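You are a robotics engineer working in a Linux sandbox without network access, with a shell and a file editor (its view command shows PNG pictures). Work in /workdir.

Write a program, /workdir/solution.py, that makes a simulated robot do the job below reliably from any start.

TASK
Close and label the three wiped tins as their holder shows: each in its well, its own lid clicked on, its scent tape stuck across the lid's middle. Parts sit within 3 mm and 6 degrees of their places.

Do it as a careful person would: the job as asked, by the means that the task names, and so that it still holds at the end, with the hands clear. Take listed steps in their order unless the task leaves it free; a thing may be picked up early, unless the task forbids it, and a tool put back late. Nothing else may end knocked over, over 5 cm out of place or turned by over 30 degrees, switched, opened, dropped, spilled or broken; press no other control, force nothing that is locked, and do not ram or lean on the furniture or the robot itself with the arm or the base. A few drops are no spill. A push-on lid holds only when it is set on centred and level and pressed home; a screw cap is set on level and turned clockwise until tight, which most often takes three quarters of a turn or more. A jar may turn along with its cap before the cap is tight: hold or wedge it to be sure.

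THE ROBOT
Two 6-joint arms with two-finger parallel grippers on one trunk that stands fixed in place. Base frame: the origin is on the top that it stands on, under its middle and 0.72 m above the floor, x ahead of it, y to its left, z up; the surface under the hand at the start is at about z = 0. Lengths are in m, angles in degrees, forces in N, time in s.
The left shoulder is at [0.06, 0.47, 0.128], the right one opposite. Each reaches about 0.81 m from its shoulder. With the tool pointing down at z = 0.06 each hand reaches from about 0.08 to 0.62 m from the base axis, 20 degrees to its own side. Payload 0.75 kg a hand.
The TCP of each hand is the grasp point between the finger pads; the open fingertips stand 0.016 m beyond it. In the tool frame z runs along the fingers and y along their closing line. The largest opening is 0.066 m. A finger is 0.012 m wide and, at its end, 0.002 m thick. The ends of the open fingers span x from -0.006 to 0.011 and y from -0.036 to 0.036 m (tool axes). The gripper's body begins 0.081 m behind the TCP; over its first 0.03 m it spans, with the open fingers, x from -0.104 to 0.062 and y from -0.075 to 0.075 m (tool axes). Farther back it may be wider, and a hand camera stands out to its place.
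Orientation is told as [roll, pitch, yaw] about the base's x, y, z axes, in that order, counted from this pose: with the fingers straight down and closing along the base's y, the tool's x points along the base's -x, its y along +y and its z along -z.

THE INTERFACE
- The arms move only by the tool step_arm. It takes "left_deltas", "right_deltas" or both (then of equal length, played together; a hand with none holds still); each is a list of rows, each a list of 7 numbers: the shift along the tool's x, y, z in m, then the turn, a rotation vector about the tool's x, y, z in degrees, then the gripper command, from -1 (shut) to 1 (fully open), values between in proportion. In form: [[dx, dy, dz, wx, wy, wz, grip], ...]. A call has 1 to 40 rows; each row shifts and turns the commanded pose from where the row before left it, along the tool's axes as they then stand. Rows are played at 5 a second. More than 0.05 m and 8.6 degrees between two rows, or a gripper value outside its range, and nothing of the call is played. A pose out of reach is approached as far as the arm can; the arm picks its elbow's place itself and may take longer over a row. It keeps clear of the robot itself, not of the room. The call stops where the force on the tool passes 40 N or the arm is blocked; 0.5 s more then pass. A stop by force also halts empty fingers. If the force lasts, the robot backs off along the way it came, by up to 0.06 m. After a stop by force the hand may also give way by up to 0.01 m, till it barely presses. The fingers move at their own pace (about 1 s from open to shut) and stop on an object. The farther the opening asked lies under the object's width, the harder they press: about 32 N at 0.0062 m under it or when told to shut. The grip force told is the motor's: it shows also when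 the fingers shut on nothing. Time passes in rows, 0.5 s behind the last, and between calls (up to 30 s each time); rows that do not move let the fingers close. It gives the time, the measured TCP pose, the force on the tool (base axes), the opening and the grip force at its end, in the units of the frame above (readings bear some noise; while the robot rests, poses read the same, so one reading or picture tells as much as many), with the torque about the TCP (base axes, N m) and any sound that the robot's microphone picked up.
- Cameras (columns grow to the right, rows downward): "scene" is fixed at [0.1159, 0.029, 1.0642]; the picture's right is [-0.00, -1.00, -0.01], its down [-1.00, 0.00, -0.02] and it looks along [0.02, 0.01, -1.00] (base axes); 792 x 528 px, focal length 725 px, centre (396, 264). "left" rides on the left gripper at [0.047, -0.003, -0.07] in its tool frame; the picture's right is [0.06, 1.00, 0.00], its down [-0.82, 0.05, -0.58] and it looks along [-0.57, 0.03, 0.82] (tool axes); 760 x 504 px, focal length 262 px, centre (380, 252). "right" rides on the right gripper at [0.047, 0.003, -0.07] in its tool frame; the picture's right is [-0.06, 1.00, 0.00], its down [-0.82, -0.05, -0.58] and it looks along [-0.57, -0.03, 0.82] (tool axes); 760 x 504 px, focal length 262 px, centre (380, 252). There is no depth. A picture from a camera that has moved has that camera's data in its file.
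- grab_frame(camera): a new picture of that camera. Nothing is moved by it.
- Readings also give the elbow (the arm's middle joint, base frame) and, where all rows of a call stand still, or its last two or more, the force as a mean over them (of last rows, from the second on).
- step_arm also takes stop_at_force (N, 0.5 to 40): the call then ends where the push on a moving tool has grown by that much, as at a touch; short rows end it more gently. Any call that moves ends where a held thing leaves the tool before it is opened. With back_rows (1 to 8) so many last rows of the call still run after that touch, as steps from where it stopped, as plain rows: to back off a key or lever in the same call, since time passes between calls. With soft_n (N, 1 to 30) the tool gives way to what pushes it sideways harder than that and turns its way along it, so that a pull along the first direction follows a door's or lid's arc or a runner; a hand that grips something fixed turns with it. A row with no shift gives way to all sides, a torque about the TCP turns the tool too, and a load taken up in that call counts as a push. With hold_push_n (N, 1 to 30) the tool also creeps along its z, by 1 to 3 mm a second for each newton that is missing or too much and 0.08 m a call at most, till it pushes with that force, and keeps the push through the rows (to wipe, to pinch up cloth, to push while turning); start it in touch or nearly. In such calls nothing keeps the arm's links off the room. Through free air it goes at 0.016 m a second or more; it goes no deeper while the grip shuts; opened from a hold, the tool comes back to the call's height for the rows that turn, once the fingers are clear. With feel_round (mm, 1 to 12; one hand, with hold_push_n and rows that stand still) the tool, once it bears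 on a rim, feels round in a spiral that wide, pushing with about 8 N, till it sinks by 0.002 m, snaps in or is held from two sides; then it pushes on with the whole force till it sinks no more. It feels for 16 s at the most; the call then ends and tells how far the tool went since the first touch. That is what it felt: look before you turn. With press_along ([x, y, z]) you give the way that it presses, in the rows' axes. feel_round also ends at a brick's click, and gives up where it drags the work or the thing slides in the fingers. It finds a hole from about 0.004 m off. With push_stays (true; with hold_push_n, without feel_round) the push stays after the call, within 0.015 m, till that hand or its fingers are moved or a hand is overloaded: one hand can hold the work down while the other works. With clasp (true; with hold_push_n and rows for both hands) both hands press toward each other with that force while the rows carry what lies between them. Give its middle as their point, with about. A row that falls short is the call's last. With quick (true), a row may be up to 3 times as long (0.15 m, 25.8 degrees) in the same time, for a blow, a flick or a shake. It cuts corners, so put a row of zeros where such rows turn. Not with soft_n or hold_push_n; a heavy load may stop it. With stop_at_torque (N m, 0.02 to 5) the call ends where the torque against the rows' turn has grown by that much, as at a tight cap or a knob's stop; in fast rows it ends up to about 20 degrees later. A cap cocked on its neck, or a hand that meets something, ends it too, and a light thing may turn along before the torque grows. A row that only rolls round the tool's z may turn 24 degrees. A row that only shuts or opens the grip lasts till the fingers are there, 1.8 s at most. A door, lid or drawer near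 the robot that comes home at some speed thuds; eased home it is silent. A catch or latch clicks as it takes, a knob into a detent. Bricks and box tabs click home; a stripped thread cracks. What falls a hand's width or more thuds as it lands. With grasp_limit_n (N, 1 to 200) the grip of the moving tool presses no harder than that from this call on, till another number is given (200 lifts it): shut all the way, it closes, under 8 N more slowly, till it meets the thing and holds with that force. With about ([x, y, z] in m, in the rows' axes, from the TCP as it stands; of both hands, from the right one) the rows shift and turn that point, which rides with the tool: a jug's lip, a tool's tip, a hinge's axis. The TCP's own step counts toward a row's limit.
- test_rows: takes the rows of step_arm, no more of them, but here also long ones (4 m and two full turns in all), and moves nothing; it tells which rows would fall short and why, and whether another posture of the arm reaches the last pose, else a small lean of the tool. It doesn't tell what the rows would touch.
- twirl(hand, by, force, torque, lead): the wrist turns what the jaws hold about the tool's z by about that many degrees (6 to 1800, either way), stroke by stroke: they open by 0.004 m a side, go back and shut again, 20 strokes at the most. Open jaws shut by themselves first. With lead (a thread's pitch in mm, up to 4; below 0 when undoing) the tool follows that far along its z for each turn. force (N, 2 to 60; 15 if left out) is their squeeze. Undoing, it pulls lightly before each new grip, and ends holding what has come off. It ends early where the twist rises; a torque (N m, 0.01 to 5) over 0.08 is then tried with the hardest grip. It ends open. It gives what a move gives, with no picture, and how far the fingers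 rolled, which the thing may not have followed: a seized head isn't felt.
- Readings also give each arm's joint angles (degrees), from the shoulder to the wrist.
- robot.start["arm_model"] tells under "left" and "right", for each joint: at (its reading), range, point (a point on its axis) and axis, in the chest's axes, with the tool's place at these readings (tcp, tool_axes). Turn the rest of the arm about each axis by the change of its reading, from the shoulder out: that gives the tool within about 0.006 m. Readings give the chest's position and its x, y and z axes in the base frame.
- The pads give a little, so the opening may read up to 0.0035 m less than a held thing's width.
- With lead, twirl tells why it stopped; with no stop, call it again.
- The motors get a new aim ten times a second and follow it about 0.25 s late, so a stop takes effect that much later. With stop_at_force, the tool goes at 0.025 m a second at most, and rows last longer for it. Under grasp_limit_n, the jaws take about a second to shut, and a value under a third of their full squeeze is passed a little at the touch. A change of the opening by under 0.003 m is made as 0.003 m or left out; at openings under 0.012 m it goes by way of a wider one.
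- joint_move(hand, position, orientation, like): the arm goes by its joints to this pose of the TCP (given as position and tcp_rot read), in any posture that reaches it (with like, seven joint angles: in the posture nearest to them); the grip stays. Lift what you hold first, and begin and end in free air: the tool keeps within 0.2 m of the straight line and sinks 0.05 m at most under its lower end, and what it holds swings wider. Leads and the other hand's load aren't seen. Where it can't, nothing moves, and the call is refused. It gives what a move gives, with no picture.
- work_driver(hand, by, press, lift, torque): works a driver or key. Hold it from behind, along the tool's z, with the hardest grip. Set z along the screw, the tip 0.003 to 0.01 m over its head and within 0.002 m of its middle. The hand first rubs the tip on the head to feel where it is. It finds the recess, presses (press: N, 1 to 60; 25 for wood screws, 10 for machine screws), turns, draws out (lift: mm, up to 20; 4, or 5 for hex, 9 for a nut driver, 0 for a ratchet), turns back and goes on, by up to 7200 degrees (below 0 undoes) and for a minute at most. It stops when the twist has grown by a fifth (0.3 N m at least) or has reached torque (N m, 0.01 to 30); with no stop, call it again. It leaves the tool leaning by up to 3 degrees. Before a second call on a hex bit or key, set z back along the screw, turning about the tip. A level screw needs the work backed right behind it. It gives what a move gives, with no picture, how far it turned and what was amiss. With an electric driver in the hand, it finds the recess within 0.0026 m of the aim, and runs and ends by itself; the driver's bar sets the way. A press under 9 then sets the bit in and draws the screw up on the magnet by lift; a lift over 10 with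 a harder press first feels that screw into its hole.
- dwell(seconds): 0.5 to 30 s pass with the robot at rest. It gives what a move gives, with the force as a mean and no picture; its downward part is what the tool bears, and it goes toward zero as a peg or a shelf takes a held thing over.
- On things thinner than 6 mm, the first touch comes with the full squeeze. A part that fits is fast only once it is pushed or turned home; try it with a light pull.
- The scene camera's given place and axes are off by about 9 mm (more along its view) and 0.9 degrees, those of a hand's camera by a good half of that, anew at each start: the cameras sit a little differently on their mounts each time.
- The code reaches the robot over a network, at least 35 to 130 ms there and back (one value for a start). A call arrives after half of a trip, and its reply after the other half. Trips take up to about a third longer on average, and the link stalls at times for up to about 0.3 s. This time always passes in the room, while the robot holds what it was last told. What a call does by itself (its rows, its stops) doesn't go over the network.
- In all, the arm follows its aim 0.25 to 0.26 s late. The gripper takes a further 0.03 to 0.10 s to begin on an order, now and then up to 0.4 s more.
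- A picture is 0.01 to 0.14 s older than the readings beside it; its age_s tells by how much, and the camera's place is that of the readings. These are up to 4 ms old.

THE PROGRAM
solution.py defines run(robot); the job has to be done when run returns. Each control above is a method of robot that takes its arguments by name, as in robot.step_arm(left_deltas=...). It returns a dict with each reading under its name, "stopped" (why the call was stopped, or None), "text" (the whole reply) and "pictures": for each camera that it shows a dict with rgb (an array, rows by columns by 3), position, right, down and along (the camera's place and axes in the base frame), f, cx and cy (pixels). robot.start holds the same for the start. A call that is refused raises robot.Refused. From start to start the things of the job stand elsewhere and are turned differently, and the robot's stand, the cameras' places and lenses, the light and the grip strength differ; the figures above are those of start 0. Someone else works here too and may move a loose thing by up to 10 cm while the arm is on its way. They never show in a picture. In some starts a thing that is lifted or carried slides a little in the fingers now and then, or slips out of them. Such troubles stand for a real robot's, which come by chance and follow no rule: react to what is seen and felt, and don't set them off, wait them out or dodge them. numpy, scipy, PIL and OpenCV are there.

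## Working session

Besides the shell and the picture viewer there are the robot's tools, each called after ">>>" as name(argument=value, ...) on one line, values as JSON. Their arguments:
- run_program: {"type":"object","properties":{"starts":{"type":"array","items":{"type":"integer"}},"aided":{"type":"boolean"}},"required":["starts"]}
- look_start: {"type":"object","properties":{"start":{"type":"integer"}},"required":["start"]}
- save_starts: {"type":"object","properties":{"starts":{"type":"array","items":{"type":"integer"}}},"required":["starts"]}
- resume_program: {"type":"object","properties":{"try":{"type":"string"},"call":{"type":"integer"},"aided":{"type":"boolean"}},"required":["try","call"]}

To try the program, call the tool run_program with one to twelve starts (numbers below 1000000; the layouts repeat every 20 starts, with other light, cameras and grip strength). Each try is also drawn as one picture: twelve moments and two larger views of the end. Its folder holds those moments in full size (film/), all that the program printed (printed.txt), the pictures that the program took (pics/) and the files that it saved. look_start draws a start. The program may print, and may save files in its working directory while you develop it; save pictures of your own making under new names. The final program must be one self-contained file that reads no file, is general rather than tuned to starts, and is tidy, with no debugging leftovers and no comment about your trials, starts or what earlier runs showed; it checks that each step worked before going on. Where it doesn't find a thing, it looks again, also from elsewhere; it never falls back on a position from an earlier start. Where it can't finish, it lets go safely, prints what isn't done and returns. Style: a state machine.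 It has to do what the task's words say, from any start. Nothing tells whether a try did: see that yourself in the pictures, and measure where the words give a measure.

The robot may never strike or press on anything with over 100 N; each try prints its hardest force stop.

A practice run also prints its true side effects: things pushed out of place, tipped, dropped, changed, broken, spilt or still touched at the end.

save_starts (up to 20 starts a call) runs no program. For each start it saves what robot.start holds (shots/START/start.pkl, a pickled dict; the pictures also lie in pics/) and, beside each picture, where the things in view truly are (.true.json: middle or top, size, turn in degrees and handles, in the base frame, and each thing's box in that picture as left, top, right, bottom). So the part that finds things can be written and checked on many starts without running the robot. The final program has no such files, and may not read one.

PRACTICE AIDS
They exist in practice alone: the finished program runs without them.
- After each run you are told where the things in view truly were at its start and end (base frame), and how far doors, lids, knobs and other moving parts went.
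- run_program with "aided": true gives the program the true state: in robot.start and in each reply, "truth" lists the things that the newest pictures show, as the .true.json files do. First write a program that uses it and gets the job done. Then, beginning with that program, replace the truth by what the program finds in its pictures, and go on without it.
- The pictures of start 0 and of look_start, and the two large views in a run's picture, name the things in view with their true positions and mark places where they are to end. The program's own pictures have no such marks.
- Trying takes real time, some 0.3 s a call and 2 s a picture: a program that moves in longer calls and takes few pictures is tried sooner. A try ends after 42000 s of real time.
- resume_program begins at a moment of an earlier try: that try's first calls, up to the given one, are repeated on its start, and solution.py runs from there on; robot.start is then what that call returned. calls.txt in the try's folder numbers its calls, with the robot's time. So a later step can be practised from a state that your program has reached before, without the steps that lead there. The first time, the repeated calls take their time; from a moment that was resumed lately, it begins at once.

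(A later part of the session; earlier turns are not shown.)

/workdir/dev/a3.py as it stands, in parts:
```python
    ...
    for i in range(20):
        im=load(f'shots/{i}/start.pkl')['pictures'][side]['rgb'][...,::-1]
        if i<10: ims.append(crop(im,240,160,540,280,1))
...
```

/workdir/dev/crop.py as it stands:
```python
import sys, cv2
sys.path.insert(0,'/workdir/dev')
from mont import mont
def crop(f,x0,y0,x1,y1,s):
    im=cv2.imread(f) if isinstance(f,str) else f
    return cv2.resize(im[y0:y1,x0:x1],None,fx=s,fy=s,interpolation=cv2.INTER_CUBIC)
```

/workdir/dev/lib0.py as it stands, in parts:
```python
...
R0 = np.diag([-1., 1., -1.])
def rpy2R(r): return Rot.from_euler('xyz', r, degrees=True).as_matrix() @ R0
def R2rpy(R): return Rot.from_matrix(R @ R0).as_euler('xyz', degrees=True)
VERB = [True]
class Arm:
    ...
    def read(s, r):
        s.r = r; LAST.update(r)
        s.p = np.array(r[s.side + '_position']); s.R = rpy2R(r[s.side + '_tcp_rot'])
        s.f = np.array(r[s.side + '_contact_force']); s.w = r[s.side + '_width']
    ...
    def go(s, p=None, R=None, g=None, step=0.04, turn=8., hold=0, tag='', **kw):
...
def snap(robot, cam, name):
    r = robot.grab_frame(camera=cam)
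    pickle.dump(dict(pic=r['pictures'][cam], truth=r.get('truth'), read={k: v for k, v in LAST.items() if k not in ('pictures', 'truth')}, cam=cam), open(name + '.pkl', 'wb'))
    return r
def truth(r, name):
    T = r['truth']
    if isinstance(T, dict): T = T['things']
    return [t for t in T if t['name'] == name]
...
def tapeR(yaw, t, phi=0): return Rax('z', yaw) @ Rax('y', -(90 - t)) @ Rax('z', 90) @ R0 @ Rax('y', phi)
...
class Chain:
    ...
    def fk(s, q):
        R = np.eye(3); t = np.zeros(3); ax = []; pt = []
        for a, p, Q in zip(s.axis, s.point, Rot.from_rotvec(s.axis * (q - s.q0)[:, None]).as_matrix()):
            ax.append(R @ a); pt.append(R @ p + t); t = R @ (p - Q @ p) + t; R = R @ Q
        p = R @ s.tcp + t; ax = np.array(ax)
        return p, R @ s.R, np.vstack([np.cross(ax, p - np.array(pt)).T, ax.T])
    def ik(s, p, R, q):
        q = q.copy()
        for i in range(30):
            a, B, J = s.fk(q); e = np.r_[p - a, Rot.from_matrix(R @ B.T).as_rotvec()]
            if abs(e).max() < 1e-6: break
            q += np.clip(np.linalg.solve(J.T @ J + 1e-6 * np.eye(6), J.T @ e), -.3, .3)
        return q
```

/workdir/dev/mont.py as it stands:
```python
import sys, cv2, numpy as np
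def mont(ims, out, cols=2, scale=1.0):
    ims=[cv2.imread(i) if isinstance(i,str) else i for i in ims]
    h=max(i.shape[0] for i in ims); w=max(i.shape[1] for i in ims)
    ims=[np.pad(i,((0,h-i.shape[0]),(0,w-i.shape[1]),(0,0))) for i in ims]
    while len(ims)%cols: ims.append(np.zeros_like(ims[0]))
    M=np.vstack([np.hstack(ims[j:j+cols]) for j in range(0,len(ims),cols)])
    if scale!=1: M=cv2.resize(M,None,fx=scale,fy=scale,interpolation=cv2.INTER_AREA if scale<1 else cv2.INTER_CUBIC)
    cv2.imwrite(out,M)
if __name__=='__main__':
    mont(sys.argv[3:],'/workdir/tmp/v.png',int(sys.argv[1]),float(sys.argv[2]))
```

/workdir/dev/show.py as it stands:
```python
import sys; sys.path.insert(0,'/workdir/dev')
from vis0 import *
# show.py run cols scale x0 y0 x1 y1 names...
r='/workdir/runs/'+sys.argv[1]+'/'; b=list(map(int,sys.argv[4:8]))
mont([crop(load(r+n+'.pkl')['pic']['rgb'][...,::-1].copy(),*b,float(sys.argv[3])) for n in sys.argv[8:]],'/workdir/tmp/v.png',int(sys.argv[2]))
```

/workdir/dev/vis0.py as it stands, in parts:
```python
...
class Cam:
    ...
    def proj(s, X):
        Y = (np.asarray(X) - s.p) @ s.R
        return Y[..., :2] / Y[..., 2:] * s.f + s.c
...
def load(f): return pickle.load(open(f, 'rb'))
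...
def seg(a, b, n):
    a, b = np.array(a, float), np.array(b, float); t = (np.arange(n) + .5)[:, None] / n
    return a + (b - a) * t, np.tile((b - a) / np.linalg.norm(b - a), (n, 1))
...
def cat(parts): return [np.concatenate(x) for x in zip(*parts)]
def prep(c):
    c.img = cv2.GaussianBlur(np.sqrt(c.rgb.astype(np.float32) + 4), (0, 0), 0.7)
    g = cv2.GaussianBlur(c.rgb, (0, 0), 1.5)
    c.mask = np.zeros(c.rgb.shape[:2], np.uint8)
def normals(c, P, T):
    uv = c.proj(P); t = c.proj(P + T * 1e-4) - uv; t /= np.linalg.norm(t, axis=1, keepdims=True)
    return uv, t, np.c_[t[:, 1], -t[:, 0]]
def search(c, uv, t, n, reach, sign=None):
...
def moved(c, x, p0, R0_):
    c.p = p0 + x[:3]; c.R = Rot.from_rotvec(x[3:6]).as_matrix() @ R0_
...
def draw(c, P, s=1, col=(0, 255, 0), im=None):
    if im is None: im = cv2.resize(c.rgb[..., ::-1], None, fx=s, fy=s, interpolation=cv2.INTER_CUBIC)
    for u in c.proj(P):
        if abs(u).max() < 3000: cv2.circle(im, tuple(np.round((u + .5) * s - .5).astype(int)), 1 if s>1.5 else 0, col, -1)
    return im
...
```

>>> run_program(starts=[0,5])

```text
start 0: the program ran to its end; ended at 109 s after 126 calls; force stops 0; side effects: none; picture: runs/007_start0/film.png
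truly, at the start (base frame, m): tin holder middle [0.263, 0.105, 0.011], turned -88.0 degrees; wiped tin middle [0.339, 0.393, 0.023], turned -86.0 degrees; scent tape middle [0.253, -0.18, 0.07], turned 5.0 degrees; wiped tin middle [0.344, 0.317, 0.023], turned -86.0 degrees; scent tape middle [0.249, -0.084, 0.07], turned -2.0 degrees; wiped tin middle [0.334, 0.469, 0.023], turned -86.0 degrees; scent tape middle [0.251, -0.132, 0.07], turned 3.0 degrees; push lid middle [0.264, 0.312, 0.01], turned -86.0 degrees; push lid middle [0.254, 0.464, 0.01], turned -86.0 degrees; push lid middle [0.259, 0.388, 0.01], turned -86.0 degrees; tape block middle [0.278, -0.131, 0.035], turned -88.0 degrees; paper tissue middle [0.415, -0.087, 0.0], its own corners [[0.343, -0.074, 0.0], [0.397, -0.158, 0.0], [0.487, -0.101, 0.0], [0.433, -0.017, 0.0]], 100% lying open; crumpled tissue middle [0.355, 0.224, 0.009], its own corners [[0.328, 0.26, 0.006], [0.334, 0.197, 0.0], [0.382, 0.194, 0.0], [0.376, 0.249, 0.001]], 61% lying open; scale light button middle [0.462, 0.033, 0.024], slid to -0.0 (shut 0.0, open 0.001); lighter middle [0.444, 0.268, 0.006], turned -60.0 degrees; scale tare button middle [0.46, 0.05, 0.024], slid to -0.0 (shut 0.0, open 0.001)
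truly, at the end (base frame, m): tin holder middle [0.263, 0.105, 0.011], turned -88.0 degrees; wiped tin middle [0.339, 0.393, 0.023], turned -86.0 degrees; scent tape middle [0.253, -0.18, 0.07], turned 5.0 degrees; wiped tin middle [0.344, 0.317, 0.023], turned -86.0 degrees; scent tape middle [0.249, -0.084, 0.07], turned -2.0 degrees; wiped tin middle [0.334, 0.469, 0.023], turned -86.0 degrees; scent tape middle [0.251, -0.132, 0.07], turned 3.0 degrees; push lid middle [0.264, 0.312, 0.01], turned -86.0 degrees; push lid middle [0.254, 0.464, 0.01], turned -86.0 degrees; push lid middle [0.259, 0.388, 0.01], turned -86.0 degrees; crumpled tissue middle [0.355, 0.224, 0.009], its own corners [[0.328, 0.26, 0.006], [0.334, 0.197, 0.0], [0.382, 0.194, 0.0], [0.376, 0.249, 0.001]], 61% lying open; enamel tray middle [0.299, 0.39, 0.005], turned -86.0 degrees; scale power button middle [0.457, 0.067, 0.024], slid to -0.0 (shut 0.0, open 0.001); scale tare button middle [0.46, 0.05, 0.024], slid to -0.0 (shut 0.0, open 0.001); scale light button middle [0.462, 0.033, 0.024], slid to -0.0 (shut 0.0, open 0.001); tape block middle [0.278, -0.131, 0.035], turned -88.0 degrees
truly, parts that move: scale light button slides from 0 (shut) to 1 (open) mm: -0 at the start, -0 to -0 on the way, -0 at the end; scale tare button slides from 0 (shut) to 1 (open) mm: -0 at the start, -0 to -0 on the way, -0 at the end; scale power button slides from 0 (shut) to 1 (open) mm: -0 at the start, -0 to -0 on the way, -0 at the end
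left 1.6 None [ 0.     -0.0012 -0.0029] [23.1, -26.7, 0.0, 129.4, 0.0, 78.6, 23.0]
left 27.3 None [ 0.0006  0.0035 -0.0062] [65.4, 21.1, 0.0, 75.2, 0.0, 84.7, 65.4]
left 53.2 None [ 0.0022 -0.0016 -0.0025] [15.1, -30.0, 0.0, 120.2, -0.1, 90.6, 14.9]
right 55.0 None [ 0.0019  0.0018 -0.0114] [63.3, 2.0, 0.0, 95.2, 0.0, 84.9, -26.2]
right 57.0 None [ 0.0003 -0.0008 -0.0051] [92.1, 1.8, 0.0, 120.4, -62.2, 76.7, 28.7]
right 83.0 None [-0.0033 -0.0039 -0.011 ] [72.1, 24.6, 0.0, 91.6, -19.9, 5.7, -69.3]

start 5: the program crashed; ended at 25 s after 32 calls; force stops 0; side effects: none; picture: runs/007_start5/film.png
truly, at the start (base frame, m): tin holder middle [0.259, 0.157, 0.011], turned -85.0 degrees; wiped tin middle [0.329, 0.463, 0.023], turned -89.0 degrees; scent tape middle [0.247, -0.128, 0.07], turned 17.0 degrees; wiped tin middle [0.331, 0.387, 0.023], turned -89.0 degrees; scent tape middle [0.224, -0.034, 0.07], turned 10.0 degrees; wiped tin middle [0.327, 0.539, 0.023], turned -89.0 degrees; scent tape middle [0.235, -0.081, 0.07], turned 15.0 degrees; push lid middle [0.251, 0.385, 0.01], turned -89.0 degrees; push lid middle [0.247, 0.537, 0.01], turned -89.0 degrees; push lid middle [0.249, 0.461, 0.01], turned -89.0 degrees; tape block middle [0.262, -0.074, 0.035], turned -76.0 degrees; paper tissue middle [0.415, -0.037, 0.0], its own corners [[0.343, -0.023, 0.0], [0.397, -0.108, 0.0], [0.487, -0.051, 0.0], [0.433, 0.034, 0.0]], 100% lying open; scale light button middle [0.462, 0.083, 0.024], slid to -0.0 (shut 0.0, open 0.001); scale tare button middle [0.46, 0.1, 0.024], slid to -0.0 (shut 0.0, open 0.001); scale power button middle [0.457, 0.117, 0.024], slid to -0.0 (shut 0.0, open 0.001); rag middle [0.5, 0.025, 0.009], its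 own corners [[0.454, 0.058, 0.005], [0.473, -0.006, 0.001], [0.539, -0.009, 0.005], [0.538, 0.057, 0.006]], 56% lying open
truly, at the end (base frame, m): tin holder middle [0.259, 0.157, 0.011], turned -85.0 degrees; wiped tin middle [0.329, 0.463, 0.023], turned -89.0 degrees; scent tape middle [0.247, -0.128, 0.07], turned 17.0 degrees; wiped tin middle [0.331, 0.387, 0.023], turned -89.0 degrees; scent tape middle [0.224, -0.034, 0.07], turned 10.0 degrees; wiped tin middle [0.327, 0.539, 0.023], turned -89.0 degrees; scent tape middle [0.235, -0.081, 0.07], turned 15.0 degrees; push lid middle [0.251, 0.385, 0.01], turned -89.0 degrees; push lid middle [0.247, 0.537, 0.01], turned -89.0 degrees; push lid middle [0.249, 0.461, 0.01], turned -89.0 degrees; enamel tray middle [0.289, 0.462, 0.005], turned -89.0 degrees; tape block middle [0.262, -0.074, 0.035], turned -76.0 degrees; crumpled tissue middle [0.355, 0.274, 0.009], its own corners [[0.328, 0.31, 0.006], [0.334, 0.247, 0.0], [0.382, 0.244, 0.0], [0.376, 0.299, 0.001]], 61% lying open; lighter middle [0.444, 0.318, 0.006], turned -60.0 degrees; tin lid middle [0.454, 0.396, 0.006], turned -90.0 degrees; paper tissue middle [0.415, -0.037, 0.0], its own corners [[0.343, -0.023, 0.0], [0.397, -0.108, 0.0], [0.487, -0.051, 0.0], [0.433, 0.034, 0.0]], 100% lying open
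truly, parts that move: scale light button slides from 0 (shut) to 1 (open) mm: -0 at the start, -0 to -0 on the way, -0 at the end; scale tare button slides from 0 (shut) to 1 (open) mm: -0 at the start, -0 to -0 on the way, -0 at the end; scale power button slides from 0 (shut) to 1 (open) mm: -0 at the start, -0 to -0 on the way, -0 at the end
left 1.7 None [ 0.0008  0.0011 -0.0035] [22.4, -26.6, 0.0, 129.5, 0.0, 78.5, 22.5]
Traceback (most recent call last):
  File "solution.py", line 78, in run
    r = robot.joint_move(hand=side, position=list(p), orientation=[float(v) for v in R2rpy(R)]); A.read(r); A.cp, A.cR = np.array(p), R
Refused: it found no way there; nothing moved
```

```bash
cd /workdir; python3 -c "
import pickle,numpy as np
np.set_printoptions(linewidth=200,suppress=True,precision=2,formatter={'float':'{:5.2f}'.format})
L=pickle.load(open('runs/007_start0/log.pkl','rb'))
for side,k in [('left',1),('right',1)]:
    print(side,k)
    S=[l for l in L if l['side']==side and l['k']==k]
    for l in S: print('%5.1f'%l['d'],'q',np.degrees(l['q']-S[0]['qc']),'lag',np.degrees(l['qc']-l['q']),'tau',l['tau'][:3])
for side,k in [('left',0),('right',2)]:
    S=[l for l in L if l['side']==side and l['k']==k]
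    print(side,k)
    for i in (7,9,21,23,24,25,26,27,28): l=S[i]; print('%5.1f'%l['d'],'lag',np.degrees(l['qc']-l['q']),'tau',l['tau'])
print(np.degrees(np.abs([l['q']-l['qr'] for l in L]).mean(0)))
"
```

```text
left 1
  0.0 q [-0.23  0.39  0.71 -0.05 -0.02 -0.13] lag [ 0.23 -0.39 -0.71  0.05  0.02  0.13] tau [-0.43  1.45  4.16]
  0.0 q [-0.23  0.39  0.71 -0.05 -0.02 -0.13] lag [ 0.23 -0.39 -0.71  0.05  0.02  0.13] tau [-0.28  1.37  4.06]
  0.4 q [ 0.22  0.62  0.74  0.39  0.23  0.27] lag [ 0.18 -0.22 -0.34  0.01  0.17  0.13] tau [-0.72 -0.95  0.10]
  0.8 q [ 0.61  0.90  0.99  0.62  0.46  0.72] lag [ 0.19 -0.10 -0.19  0.18  0.34  0.08] tau [-0.35 -1.67 -1.23]
  1.2 q [ 0.93  1.56  1.13  1.08  1.14  1.05] lag [ 0.27 -0.36  0.07  0.12  0.06  0.15] tau [ 0.00 -1.20 -1.02]
  1.6 q [ 1.47  1.72  1.89  1.28  1.14  1.63] lag [ 0.13 -0.12 -0.29  0.32  0.46 -0.03] tau [-0.30 -1.79 -1.31]
  2.0 q [ 1.79  2.31  2.05  2.04  1.76  1.88] lag [ 0.21 -0.31 -0.05 -0.04  0.24  0.12] tau [-0.81 -1.68 -1.26]
  2.4 q [ 2.20  2.59  2.44  2.26  2.01  2.29] lag [ 0.20 -0.19 -0.04  0.14  0.39  0.11] tau [-0.51 -1.47 -1.12]
  2.4 q [ 2.21  2.56  2.49  2.26  1.98  2.31] lag [ 0.19 -0.16 -0.09  0.14  0.42  0.09] tau [ 0.22 -1.56 -1.32]
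  2.4 q [ 2.21  2.56  2.49  2.26  1.98  2.31] lag [ 0.19 -0.16 -0.09  0.14  0.42  0.09] tau [-0.26 -1.63 -1.35]
  2.0 q [ 2.20  2.63  2.41  2.31  2.12  2.28] lag [-0.20 -0.63 -0.41 -0.31 -0.12 -0.28] tau [ 0.03  0.03  1.61]
  1.6 q [ 1.89  2.61  2.28  1.73  1.74  1.99] lag [-0.29 -1.01 -0.68 -0.13 -0.14 -0.39] tau [ 0.08  1.19  2.34]
  1.2 q [ 1.43  2.62  1.95  1.44  1.33  1.50] lag [-0.23 -1.42 -0.75 -0.24 -0.13 -0.30] tau [ 0.67  2.09  2.75]
  0.8 q [ 0.99  2.72  1.28  0.98  1.10  1.07] lag [-0.19 -1.92 -0.48 -0.18 -0.30 -0.27] tau [ 0.21  1.84  1.91]
  0.4 q [ 0.75  2.75  0.89  0.42  0.68  0.93] lag [-0.35 -2.35 -0.49 -0.02 -0.28 -0.53] tau [-0.14  1.27 -0.11]
 -0.0 q [ 0.25  2.13  0.95  0.18 -0.27  0.40] lag [-0.25 -2.13 -0.95 -0.18  0.27 -0.40] tau [-0.01  0.70 -1.64]
 -0.4 q [-0.30  1.99  0.49 -0.02 -0.51 -0.11] lag [-0.10 -2.39 -0.89 -0.38  0.11 -0.29] tau [ 0.08  2.31  1.13]
 -0.8 q [-0.60  1.66  0.05 -0.69 -0.71 -0.42] lag [-0.20 -2.46 -0.85 -0.11 -0.09 -0.38] tau [ 0.67  2.18  1.29]
 -1.2 q [-1.03  1.37 -0.57 -1.09 -1.09 -0.81] lag [-0.17 -2.57 -0.63 -0.11 -0.11 -0.39] tau [ 0.54  2.19  1.10]
 -1.6 q [-1.33  1.01 -1.19 -1.55 -1.22 -1.09] lag [-0.27 -2.61 -0.41 -0.05 -0.38 -0.51] tau [ 0.45  2.70  1.31]
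 -2.0 q [-1.76  0.44 -1.34 -1.85 -1.91 -2.02] lag [-0.24 -2.44 -0.66 -0.15 -0.09  0.02] tau [ 0.77  2.60  1.44]
 -2.4 q [-2.06  0.01 -1.43 -2.43 -2.47 -2.10] lag [-0.34 -2.41 -0.97  0.03  0.07 -0.30] tau [ 0.15  2.48  1.02]
 -2.4 q [-2.15  0.03 -1.56 -2.42 -2.36 -2.19] lag [-0.25 -2.43 -0.84  0.02 -0.04 -0.21] tau [ 0.14  2.24  0.75]
 -2.4 q [-2.15  0.03 -1.56 -2.42 -2.36 -2.19] lag [-0.25 -2.43 -0.84  0.02 -0.04 -0.21] tau [-0.26  2.49  1.09]
  2.0 q [ 1.93  2.00  2.23  1.81  1.69  1.96] lag [ 0.07 -0.00 -0.23  0.19  0.31  0.04] tau [-0.13 -1.19 -1.37]
 -2.0 q [-1.75  0.27 -1.00 -1.73 -1.90 -1.61] lag [-0.25 -2.27 -1.00 -0.27 -0.10 -0.39] tau [-0.06  2.75  1.58]
  0.0 q [-0.13  0.07  0.38 -0.32 -0.48  0.01] lag [ 0.13 -0.07 -0.38  0.32  0.48 -0.01] tau [ 0.01 -1.59 -1.37]
  2.0 q [ 1.81  2.31  1.95  1.85  1.79  1.83] lag [ 0.19 -0.31  0.05  0.15  0.21  0.17] tau [-0.32 -1.57 -1.32]
  0.0 q [ 0.28  2.04  1.42  0.35 -0.02  0.49] lag [-0.28 -2.04 -1.42 -0.35  0.02 -0.49] tau [ 0.64  2.07  1.22]
  0.0 q [ 0.23  2.04  1.27  0.29 -0.01  0.35] lag [-0.23 -2.04 -1.27 -0.29  0.01 -0.35] tau [ 0.06  1.97  1.23]
right 1
  0.0 q [-0.18  0.77 -0.14  0.55  0.08 -0.25] lag [ 0.18 -0.77  0.14 -0.55 -0.08  0.25] tau [ 0.89 -0.31 -2.24]
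  0.0 q [-0.18  0.77 -0.14  0.55  0.08 -0.25] lag [ 0.18 -0.77  0.14 -0.55 -0.08  0.25] tau [ 1.01 -0.23 -2.04]
  0.4 q [ 0.38  0.76  0.44  0.52  0.16  0.57] lag [ 0.02 -0.36 -0.04 -0.12  0.24 -0.17] tau [ 0.26 -0.53 -1.03]
  0.8 q [ 0.77  0.99  0.58  0.91  0.76  0.63] lag [ 0.03 -0.19  0.22 -0.11  0.04  0.17] tau [-0.03 -1.28 -1.51]
  1.2 q [ 1.15  1.10  1.11  1.36  0.81  0.84] lag [ 0.05  0.10  0.09 -0.16  0.39  0.36] tau [ 0.34 -1.33 -1.66]
  1.6 q [ 1.48  1.57  1.56  1.54  1.13  1.61] lag [ 0.12  0.03  0.04  0.06  0.47 -0.01] tau [ 0.12 -1.32 -1.55]
  2.0 q [ 1.66  1.98  1.69  2.21  1.67  1.65] lag [ 0.34  0.02  0.31 -0.21  0.33  0.35] tau [ 0.13 -1.34 -1.53]
  2.4 q [ 2.28  2.45  2.31  2.36  2.01  2.40] lag [ 0.12 -0.05  0.09  0.04  0.39  0.00] tau [-0.41 -1.31 -0.97]
  2.4 q [ 2.27  2.57  2.27  2.45  2.12  2.33] lag [ 0.13 -0.17  0.13 -0.05  0.28  0.07] tau [-0.49 -1.15 -0.54]
  2.4 q [ 2.27  2.57  2.27  2.45  2.12  2.33] lag [ 0.13 -0.17  0.13 -0.05  0.28  0.07] tau [-0.50 -1.07 -0.43]
  2.0 q [ 2.09  2.50  2.35  2.46  2.16  1.90] lag [-0.09 -0.50 -0.35 -0.46 -0.16  0.10] tau [-0.70  0.22  1.87]
  1.6 q [ 1.69  2.58  2.21  2.28  1.78  1.26] lag [-0.09 -0.98 -0.61 -0.68 -0.18  0.34] tau [-0.45  1.26  2.07]
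  1.2 q [ 1.42  2.60  1.96  1.74  1.21  1.35] lag [-0.22 -1.40 -0.76 -0.54 -0.01 -0.15] tau [-0.31  1.63  2.18]
  0.8 q [ 0.98  2.54  1.43  1.27  1.00  0.89] lag [-0.18 -1.74 -0.63 -0.47 -0.20 -0.09] tau [-0.39  1.86  2.23]
  0.4 q [ 0.45  2.28  1.07  1.12  0.52  0.14] lag [-0.05 -1.88 -0.67 -0.72 -0.12  0.26] tau [ 0.29  2.20  1.77]
 -0.0 q [-0.04  2.12  0.50  0.49  0.21 -0.31] lag [ 0.04 -2.12 -0.50 -0.49 -0.21  0.31] tau [ 0.28  2.55  1.89]
 -0.4 q [-0.42  1.77  0.12 -0.02 -0.18 -0.34] lag [ 0.02 -2.17 -0.52 -0.38 -0.22 -0.06] tau [ 0.19  2.55  2.17]
 -0.8 q [-0.72  1.23 -0.20 -0.39 -0.53 -0.82] lag [-0.08 -2.03 -0.60 -0.41 -0.27  0.02] tau [ 0.30  2.28  1.23]
 -1.2 q [-1.12  0.82 -0.51 -0.72 -1.07 -1.47] lag [-0.08 -2.02 -0.69 -0.48 -0.13  0.27] tau [ 0.01  2.26  1.94]
 -1.6 q [-1.51  0.54 -0.72 -1.34 -1.55 -1.48] lag [-0.09 -2.14 -0.88 -0.26 -0.05 -0.12] tau [ 0.14  2.21  1.82]
 -2.0 q [-1.75  0.08 -1.24 -1.72 -1.84 -1.70] lag [-0.25 -2.08 -0.76 -0.28 -0.16 -0.30] tau [ 0.31  2.55  2.14]
 -2.4 q [-2.15 -0.31 -1.67 -1.94 -2.09 -2.31] lag [-0.25 -2.09 -0.73 -0.46 -0.31 -0.09] tau [ 0.14  2.39  2.10]
 -2.4 q [-2.26 -0.33 -1.76 -1.99 -2.21 -2.49] lag [-0.14 -2.07 -0.64 -0.41 -0.19  0.09] tau [ 0.20  2.49  1.96]
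 -2.4 q [-2.26 -0.33 -1.76 -1.99 -2.21 -2.49] lag [-0.14 -2.07 -0.64 -0.41 -0.19  0.09] tau [ 0.22  2.77  2.20]
  2.0 q [ 1.78  1.98  1.66  2.09  1.67  1.83] lag [ 0.22  0.02  0.34 -0.09  0.33  0.17] tau [ 0.03 -1.36 -1.67]
 -2.0 q [-1.98 -0.31 -0.81 -1.52 -2.13 -1.93] lag [-0.02 -1.69 -1.19 -0.48  0.13 -0.07] tau [-0.29  2.38  2.23]
  0.0 q [-0.43 -0.03 -0.19  0.17 -0.51 -0.27] lag [ 0.43  0.03  0.19 -0.17  0.51  0.27] tau [ 0.08 -1.33 -1.55]
  2.0 q [ 1.76  1.82  1.91  2.06  1.60  1.91] lag [ 0.24  0.18  0.09 -0.06  0.40  0.09] tau [ 0.22 -1.39 -1.55]
  0.0 q [ 0.19  1.94  0.74  0.61  0.18 -0.14] lag [-0.19 -1.94 -0.74 -0.61 -0.18  0.14] tau [ 0.26  2.16  1.82]
  0.0 q [ 0.13  1.94  0.64  0.57  0.14 -0.16] lag [-0.13 -1.94 -0.64 -0.57 -0.14  0.16] tau [-0.02  2.28  2.06]
left 0
  2.4 lag [ 0.24  0.23  0.12 -0.03  0.23  0.13] tau [-0.09 -0.84 -1.29 -0.17 -0.31 -0.04]
  2.4 lag [ 0.20  0.23  0.10 -0.03  0.25  0.09] tau [-0.23 -0.81 -1.32 -0.36 -0.41 -0.05]
 -2.4 lag [-0.55 -0.88 -0.61  0.08 -0.65 -0.45] tau [ 0.16  1.21  1.20  0.28  0.07  0.06]
 -2.4 lag [-0.55 -0.82 -0.63  0.12 -0.58 -0.45] tau [ 0.18  1.29  1.37  0.33  0.12  0.06]
  2.0 lag [ 0.14  0.37  0.38  0.31 -0.16 -0.07] tau [-0.05 -0.76 -1.13 -0.18 -0.30 -0.06]
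 -2.0 lag [-0.29 -0.78 -0.74 -0.35 -0.50 -0.12] tau [ 0.30  1.19  1.43  0.41  0.18  0.01]
  0.0 lag [ 0.37  0.32  0.42  0.25 -0.41  0.32] tau [-0.18 -0.80 -1.17 -0.36 -0.29 -0.07]
  2.0 lag [ 0.61  0.52  0.04  0.17  0.10  0.44] tau [-0.29 -0.79 -1.01 -0.41 -0.23 -0.03]
  0.0 lag [ 0.12 -1.04 -0.51 -0.30 -0.71  0.10] tau [-0.00  0.94  1.36  0.12  0.33  0.04]
right 2
  2.4 lag [ 0.17 -0.04 -0.21  0.20  0.19 -0.19] tau [ 0.34 -2.11 -2.13 -0.08 -0.95 -0.07]
  2.4 lag [ 0.16 -0.07 -0.27  0.56  0.27 -0.70] tau [ 0.81 -1.79 -1.54 -0.04 -0.72 -0.04]
 -2.4 lag [-0.11 -2.77 -0.69 -2.87 -0.57  3.03] tau [-0.70  3.90  2.63 -0.04  1.21 -0.04]
 -2.4 lag [-0.09 -2.77 -0.71 -1.96 -0.46  2.00] tau [-0.87  3.87  2.80 -0.08  1.34 -0.09]
  2.0 lag [ 0.16 -0.43  0.66  0.92 -0.17 -0.67] tau [-0.47 -2.70 -2.32  0.01 -1.01  0.07]
 -2.0 lag [-0.17 -3.12 -0.25 -3.06 -0.89  3.17] tau [-0.61  4.03  2.86 -0.06  1.34 -0.07]
  0.0 lag [ 0.05 -1.13  0.39 -0.77 -0.03  1.36] tau [ 1.02 -0.94 -1.52 -0.07 -0.72 -0.08]
  2.0 lag [ 0.26 -0.20  0.12 -1.64 -0.06  2.10] tau [ 0.61 -1.75 -1.22 -0.09 -0.63 -0.09]
  0.0 lag [-0.11 -2.22 -0.91 -0.51 -0.28  0.72] tau [-0.65  3.09  3.21 -0.07  1.51 -0.09]
[ 0.03  0.04  0.05  0.11  0.05  0.12]
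```

```bash
cd /workdir
cat > dev/a4.py <<'EOF'
import sys; sys.path.insert(0,'dev')
from vis0 import *
def toolcam(pic,read,side):
    c=Cam(pic); R=rpy2R(read[side+'_tcp_rot']); c.p=R.T@(c.p-read[side+'_position']); c.R=R.T@c.R; return c
def fingers(g,w):
    xa,xb,ya,yb,ox,oy,ix,iy=g; parts=[];sg=[]
    for s in (-1,1):
        A=np.array([xa,s*(w/2+ya),.016]);B=np.array([xb,s*(w/2+yb),.016])
        parts+=[seg(A+np.array([ox,s*oy,-1])*.028,A+np.array([ox,s*oy,-1])*.002,30),seg(A+(B-A)*.12,B+(A-B)*.12,14),seg(B+np.array([ix,s*iy,-1])*.002,B+np.array([ix,s*iy,-1])*.045,30)]; sg+=[-s]*74
    P,T=cat(parts); return P,T,np.array(sg)
g=np.array([.0045,-.0045,0.0005,0,.1,.5,-.1,0])
views=[]
for side in ('left','right'):
  M=[]
  for i in range(20):
    d=load(f'shots/{i}/start.pkl'); c=toolcam(d['pictures'][side],d,side); M.append(np.r_[c.p,Rot.from_matrix(c.R).as_rotvec()]); views.append([c,d[side+'_width'],(side,i)])
  print(side,np.round(np.mean(M,0),5),np.round(np.std(M,0),5))
for i in (0,3):
  for n in ['g0','g1','g2','h00','h04','h09','t03']:
    d=load(f'runs/004_start{i}/{n}.pkl'); views.append([toolcam(d['pic'],d['read'],'left'),d['read']['left_width'],('left',i)])
def acquire(c,w,g):
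    P,T,sg=fingers(g,w); v=cv2.GaussianBlur(np.clip(c.rgb.max(2).astype(np.float32),45,90),(0,0),1.5)
    p0=c.p.copy(); best=(-1e9,)
    for dz in np.arange(-.014,.0141,.002):
        c.p=p0+c.R[:,2]*dz; uv,t,n=normals(c,P,T); n=n*sg[:,None]
        D=np.stack(np.meshgrid(np.arange(-40,41,2),np.arange(-40,41,2)),-1).reshape(-1,1,2)
        f=lambda q: cv2.remap(v,q[...,0].astype(np.float32),q[...,1].astype(np.float32),cv2.INTER_LINEAR)
        s=(f(uv+3*n+D)-f(uv-3*n+D)).sum(1); k=s.argmax()
        if s[k]>best[0]: best=(s[k],c.p-c.R[:,:2]@D[k,0]*(.085+dz)/c.f)
    c.p=best[1]
out=[]
for v in views:
    c,w,key=v; prep(c); v.append((c.p.copy(),c.R.copy()))
for rep in range(4):
    obs=[]
    for c,w,key,base in views:
        c.p,c.R=base[0].copy(),base[1].copy(); acquire(c,w,g); P,T,sg=fingers(g,w)
        for reach in ([14,10,6] if rep<2 else [5,3,2]):
            uv,t,n=normals(c,P,T); q,ok,st=search(c,uv,t,n,reach,sg); p1=c.p.copy()
            def res(x):
                c.p=p1+x; return ((c.proj(P[ok])-q[ok])*n[ok]).sum(1)
            r=least_squares(res,np.zeros(3),loss='cauchy',f_scale=reach/4,x_scale=.001); res(r.x)
        obs.append((q,ok,n))
    keys=sorted(set(v[2] for v in views)); x0=np.r_[g,np.zeros(6*len(keys))]
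    for c,w,key,base in views: k=8+6*keys.index(key); x0[k:k+3]=c.p-base[0]
    def res(x):
        o=[]
        for (c,w,key,base),(q,ok,n) in zip(views,obs):
            k=8+6*keys.index(key); moved(c,x[k:k+6],*base); P=fingers(x[:8],w)[0]
            e=((c.proj(P[ok])-q[ok])*n[ok]).sum(1); o.append(np.arcsinh(e*2)/2)
        return np.concatenate(o+[(x[8:].reshape(-1,6)/np.array([.003]*3+[.006]*3)).ravel()])
    r=least_squares(res,x0,x_scale='jac',max_nfev=10); res(r.x); g=r.x[:8]; X=r.x[8:].reshape(-1,6)
    print(np.round(g,5).tolist(),np.median(abs(r.fun)),np.round(X.mean(0),4),np.round(X.std(0),4))
mont([draw(c,fingers(g,w)[0],2)[320:640,400:1140] for c,w,key,base in [views[i] for i in (0,7,25,41,44,49)]],'tmp/v.png',2)
EOF
time python3 dev/a4.py
```

```text
left [ 0.04756 -0.00361 -0.07132 -0.48991 -0.46193  1.45941] [0.00018 0.00017 0.00014 0.00102 0.00099 0.00103]
right [ 0.04695  0.00218 -0.07061 -0.46897 -0.49849  1.57442] [0.00064 0.00013 0.00054 0.00079 0.00096 0.00113]
[0.0083, -0.00104, 0.0003, -8e-05, 0.13562, 0.61362, -0.28688, 0.07085] 0.24424472673930026 [ 0.      0.0006 -0.0004 -0.0017  0.0001  0.0001] [0.0053 0.0028 0.0045 0.0031 0.0031 0.0062]
[0.00861, -0.0016, 0.00015, -2e-05, 0.17731, 0.52283, -0.35333, 0.09751] 0.15792968497547902 [ 0.      0.0005 -0.0004 -0.0011  0.0001 -0.0006] [0.0052 0.0027 0.0052 0.0047 0.0035 0.006 ]
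[0.0084, -0.00199, 0.00014, 5e-05, 0.17791, 0.5168, -0.35354, 0.09746] 0.1433641081933653 [ 0.      0.0003 -0.0007 -0.0013  0.     -0.0001] [0.0048 0.0027 0.0049 0.0045 0.0033 0.0043]
[0.0084, -0.00199, 0.00014, 5e-05, 0.17796, 0.51692, -0.35275, 0.09707] 0.14345645962887105 [ 0.      0.0003 -0.0007 -0.0013  0.     -0.0001] [0.0048 0.0027 0.0049 0.0045 0.0033 0.0043]
real	1m37.971s
user	1m49.521s
sys	0m1.804s
```

View /workdir/tmp/v.png

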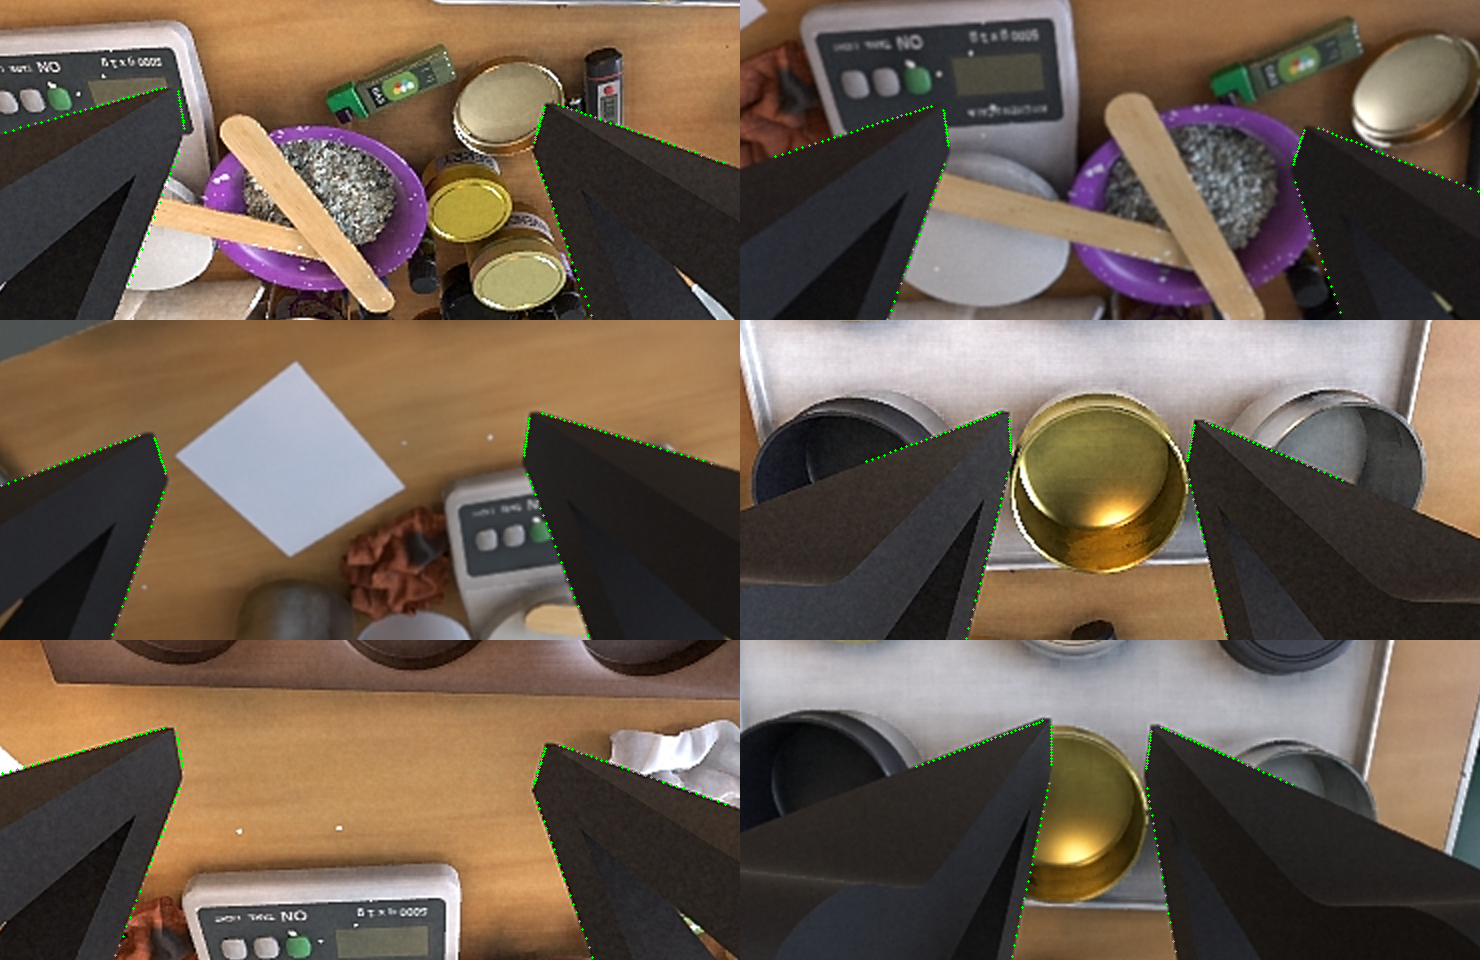

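```bash
cd /workdir
python3 -c "
import sys; sys.path.insert(0,'dev')
from vis0 import *
I=lambda r,n: load(f'runs/004_start{r}/{n}.pkl')['pic']['rgb'][...,::-1].copy()
mont([crop(I(0,'t04'),140,60,640,270,1.5),crop(I(3,'t04'),140,60,640,270,1.5),crop(I(0,'t02'),140,60,640,270,1.5),crop(I(3,'t02'),140,60,640,270,1.5),crop(I(0,'t04'),290,110,490,250,3.75),crop(I(0,'t02'),290,110,490,250,3.75)],'tmp/v1.png',2)
a=cv2.imread('tmp/v1.png'); cv2.imwrite('tmp/v.png',np.vstack([a[:315],a[525:840],a[1050:]]))
"
```

```text
(no output)
```

View /workdir/tmp/v.png

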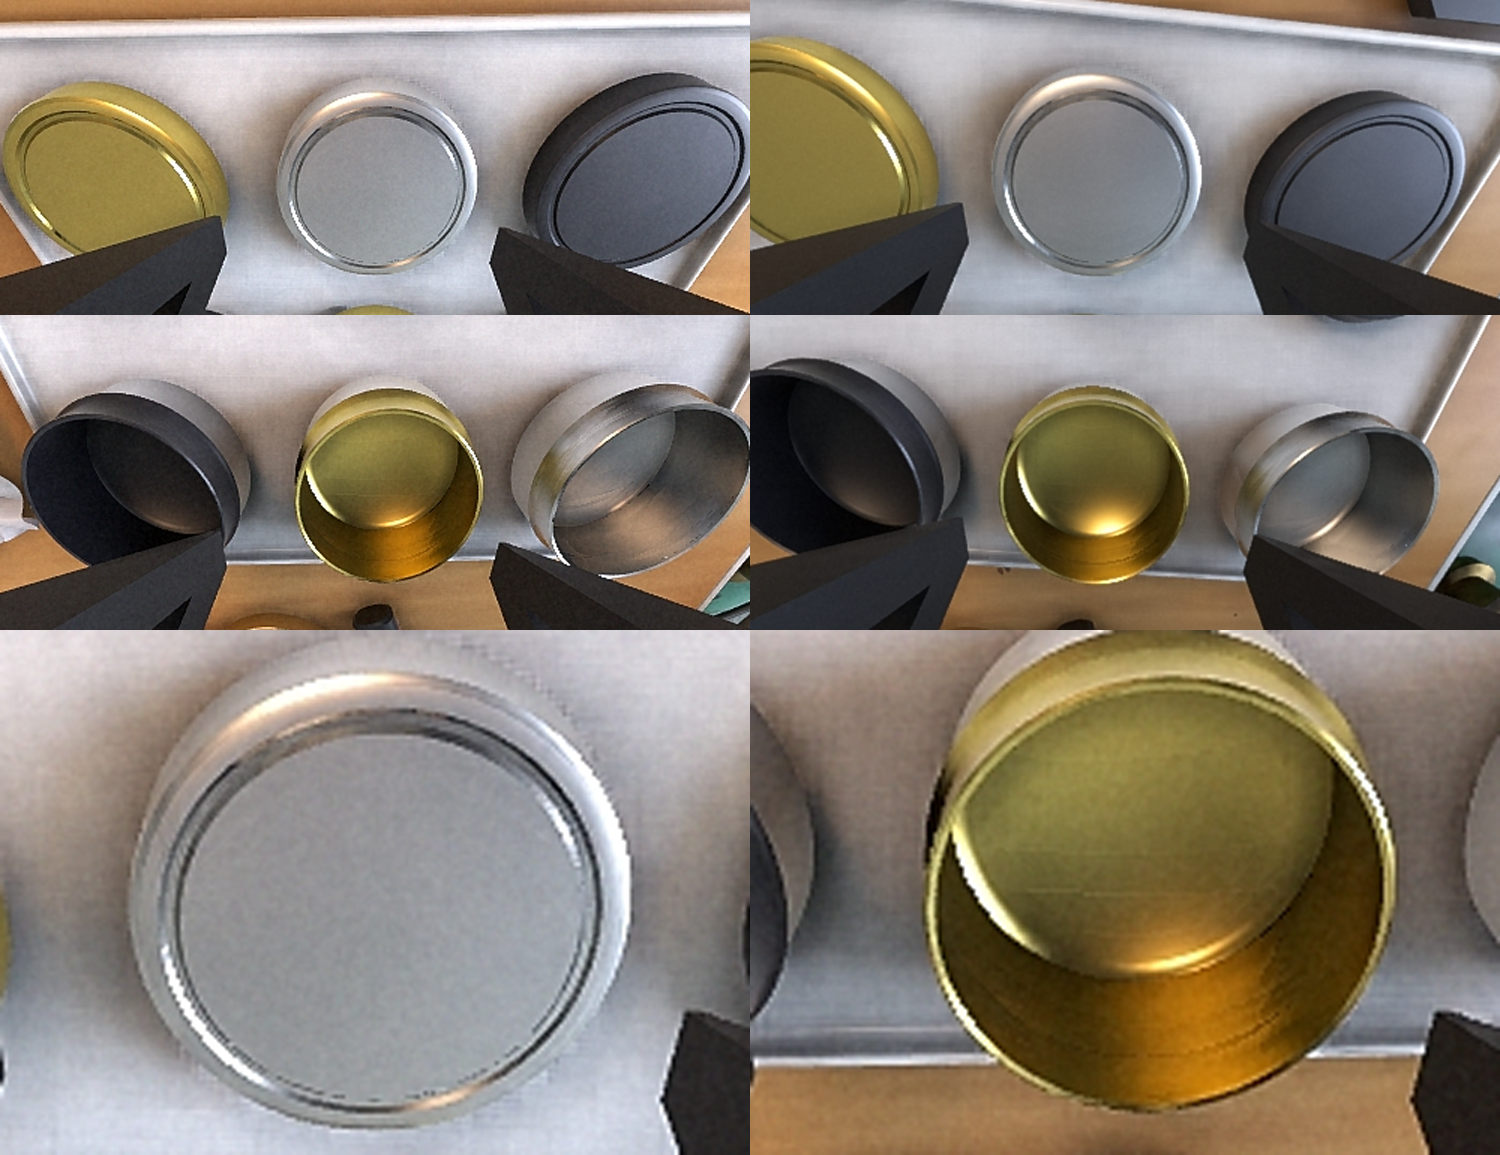

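```bash
cd /workdir; cat > dev/e5.py <<'EOF'
def run(robot):
    VERB[0] = False; log = []
    H = np.array(truth(robot.start, 'tin holder')[0]['centre'])
    pickle.dump({k: v for k, v in robot.start.items()}, open('start.pkl', 'wb'))
    rng = np.random.default_rng(int(H[1] * 1000))
    A = dict(left=Arm(robot, 'left'), right=Arm(robot, 'right'))
    park = dict(left=[0.25, 0.45, 0.22], right=[0.25, -0.4, 0.22])
    for s in A: A[s].go(park[s], rpy2R([0, 0, 0]))
    snap(robot, 'scene', 'scene')
    for side, a in A.items():
        K = Chain(robot.start, side); sg = 1 if side == 'left' else -1; n = 0
        q = np.radians(a.r[side + '_joint angles'])[K.keep]; qn = K.ik(np.array([0.25, sg * .1, .2]), R0, q)
        for trial in range(3000):
            if n >= 18: break
            if n < 2: R = rpy2R([0, 8, 0]); d = (0.29, 0.22)[n]
            elif side == 'right' and n > 10: R = tapeR(rng.uniform(-10, 70), rng.uniform(35, 70)); d = rng.uniform(.2, .3)
            else: R = rpy2R([rng.uniform(-25, 25), rng.uniform(-30, 25), -sg * rng.uniform(-20, 90)]); d = rng.uniform(.2, .33)
            ray = R @ np.array([rng.uniform(-.15, .05) if n >= 2 else -.07, rng.uniform(-.5, .5) * (n >= 2), 1]); ray /= np.linalg.norm(ray)
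            p = H - ray * d - R @ [0.047, 0, -0.07]
            qc = K.ik(p, R, qn); w = p - 0.2 * R[:, 2]
            if p[2] < 0.125 or p[0] > 0.33 or np.hypot(*w[:2]) < 0.14 or w[0] < 0.05 or np.linalg.norm(K.fk(qc)[0] - p) > 1e-4 or qc[2] < 0.45 or abs(qc[4]) < 0.35 or abs(qc[3]) > 1.7 or abs(qc[5]) > 2.6: continue
            sign = rng.choice([-1, 1], 6); p1, R1, _ = K.fk(qc - sign * np.radians([1.5, 3.8, 2.2, 2, 2, 2]))
            try: r = robot.joint_move(hand=side, position=list(p1), orientation=[float(v) for v in R2rpy(R1)], like=[float(v) for v in np.insert(np.degrees(qc), 2, 0)])
            except robot.Refused: continue
            a.read(r); a.cp, a.cR = p1, R1; q1 = K.ik(a.p, a.R, qc)
            a.go(p, R, step=0.02, hold=2); q = K.ik(a.p, a.R, qc)
            log.append(dict(side=side, qc=qc, q=q, q1=q1, sign=sign, tau=K.fk(q)[2].T @ np.r_[a.f, a.r[side + '_ft_torque']], stop=a.r['stopped']))
            snap(robot, side, f'{side}{n:02d}'); n += 1
        a.go(a.cp + [0, 0, 0.05]); a.go(park[side], R0)
    pickle.dump(log, open('log.pkl', 'wb'))
EOF
cat dev/lib0.py dev/e5.py > solution.py
```

```text
(no output)
```

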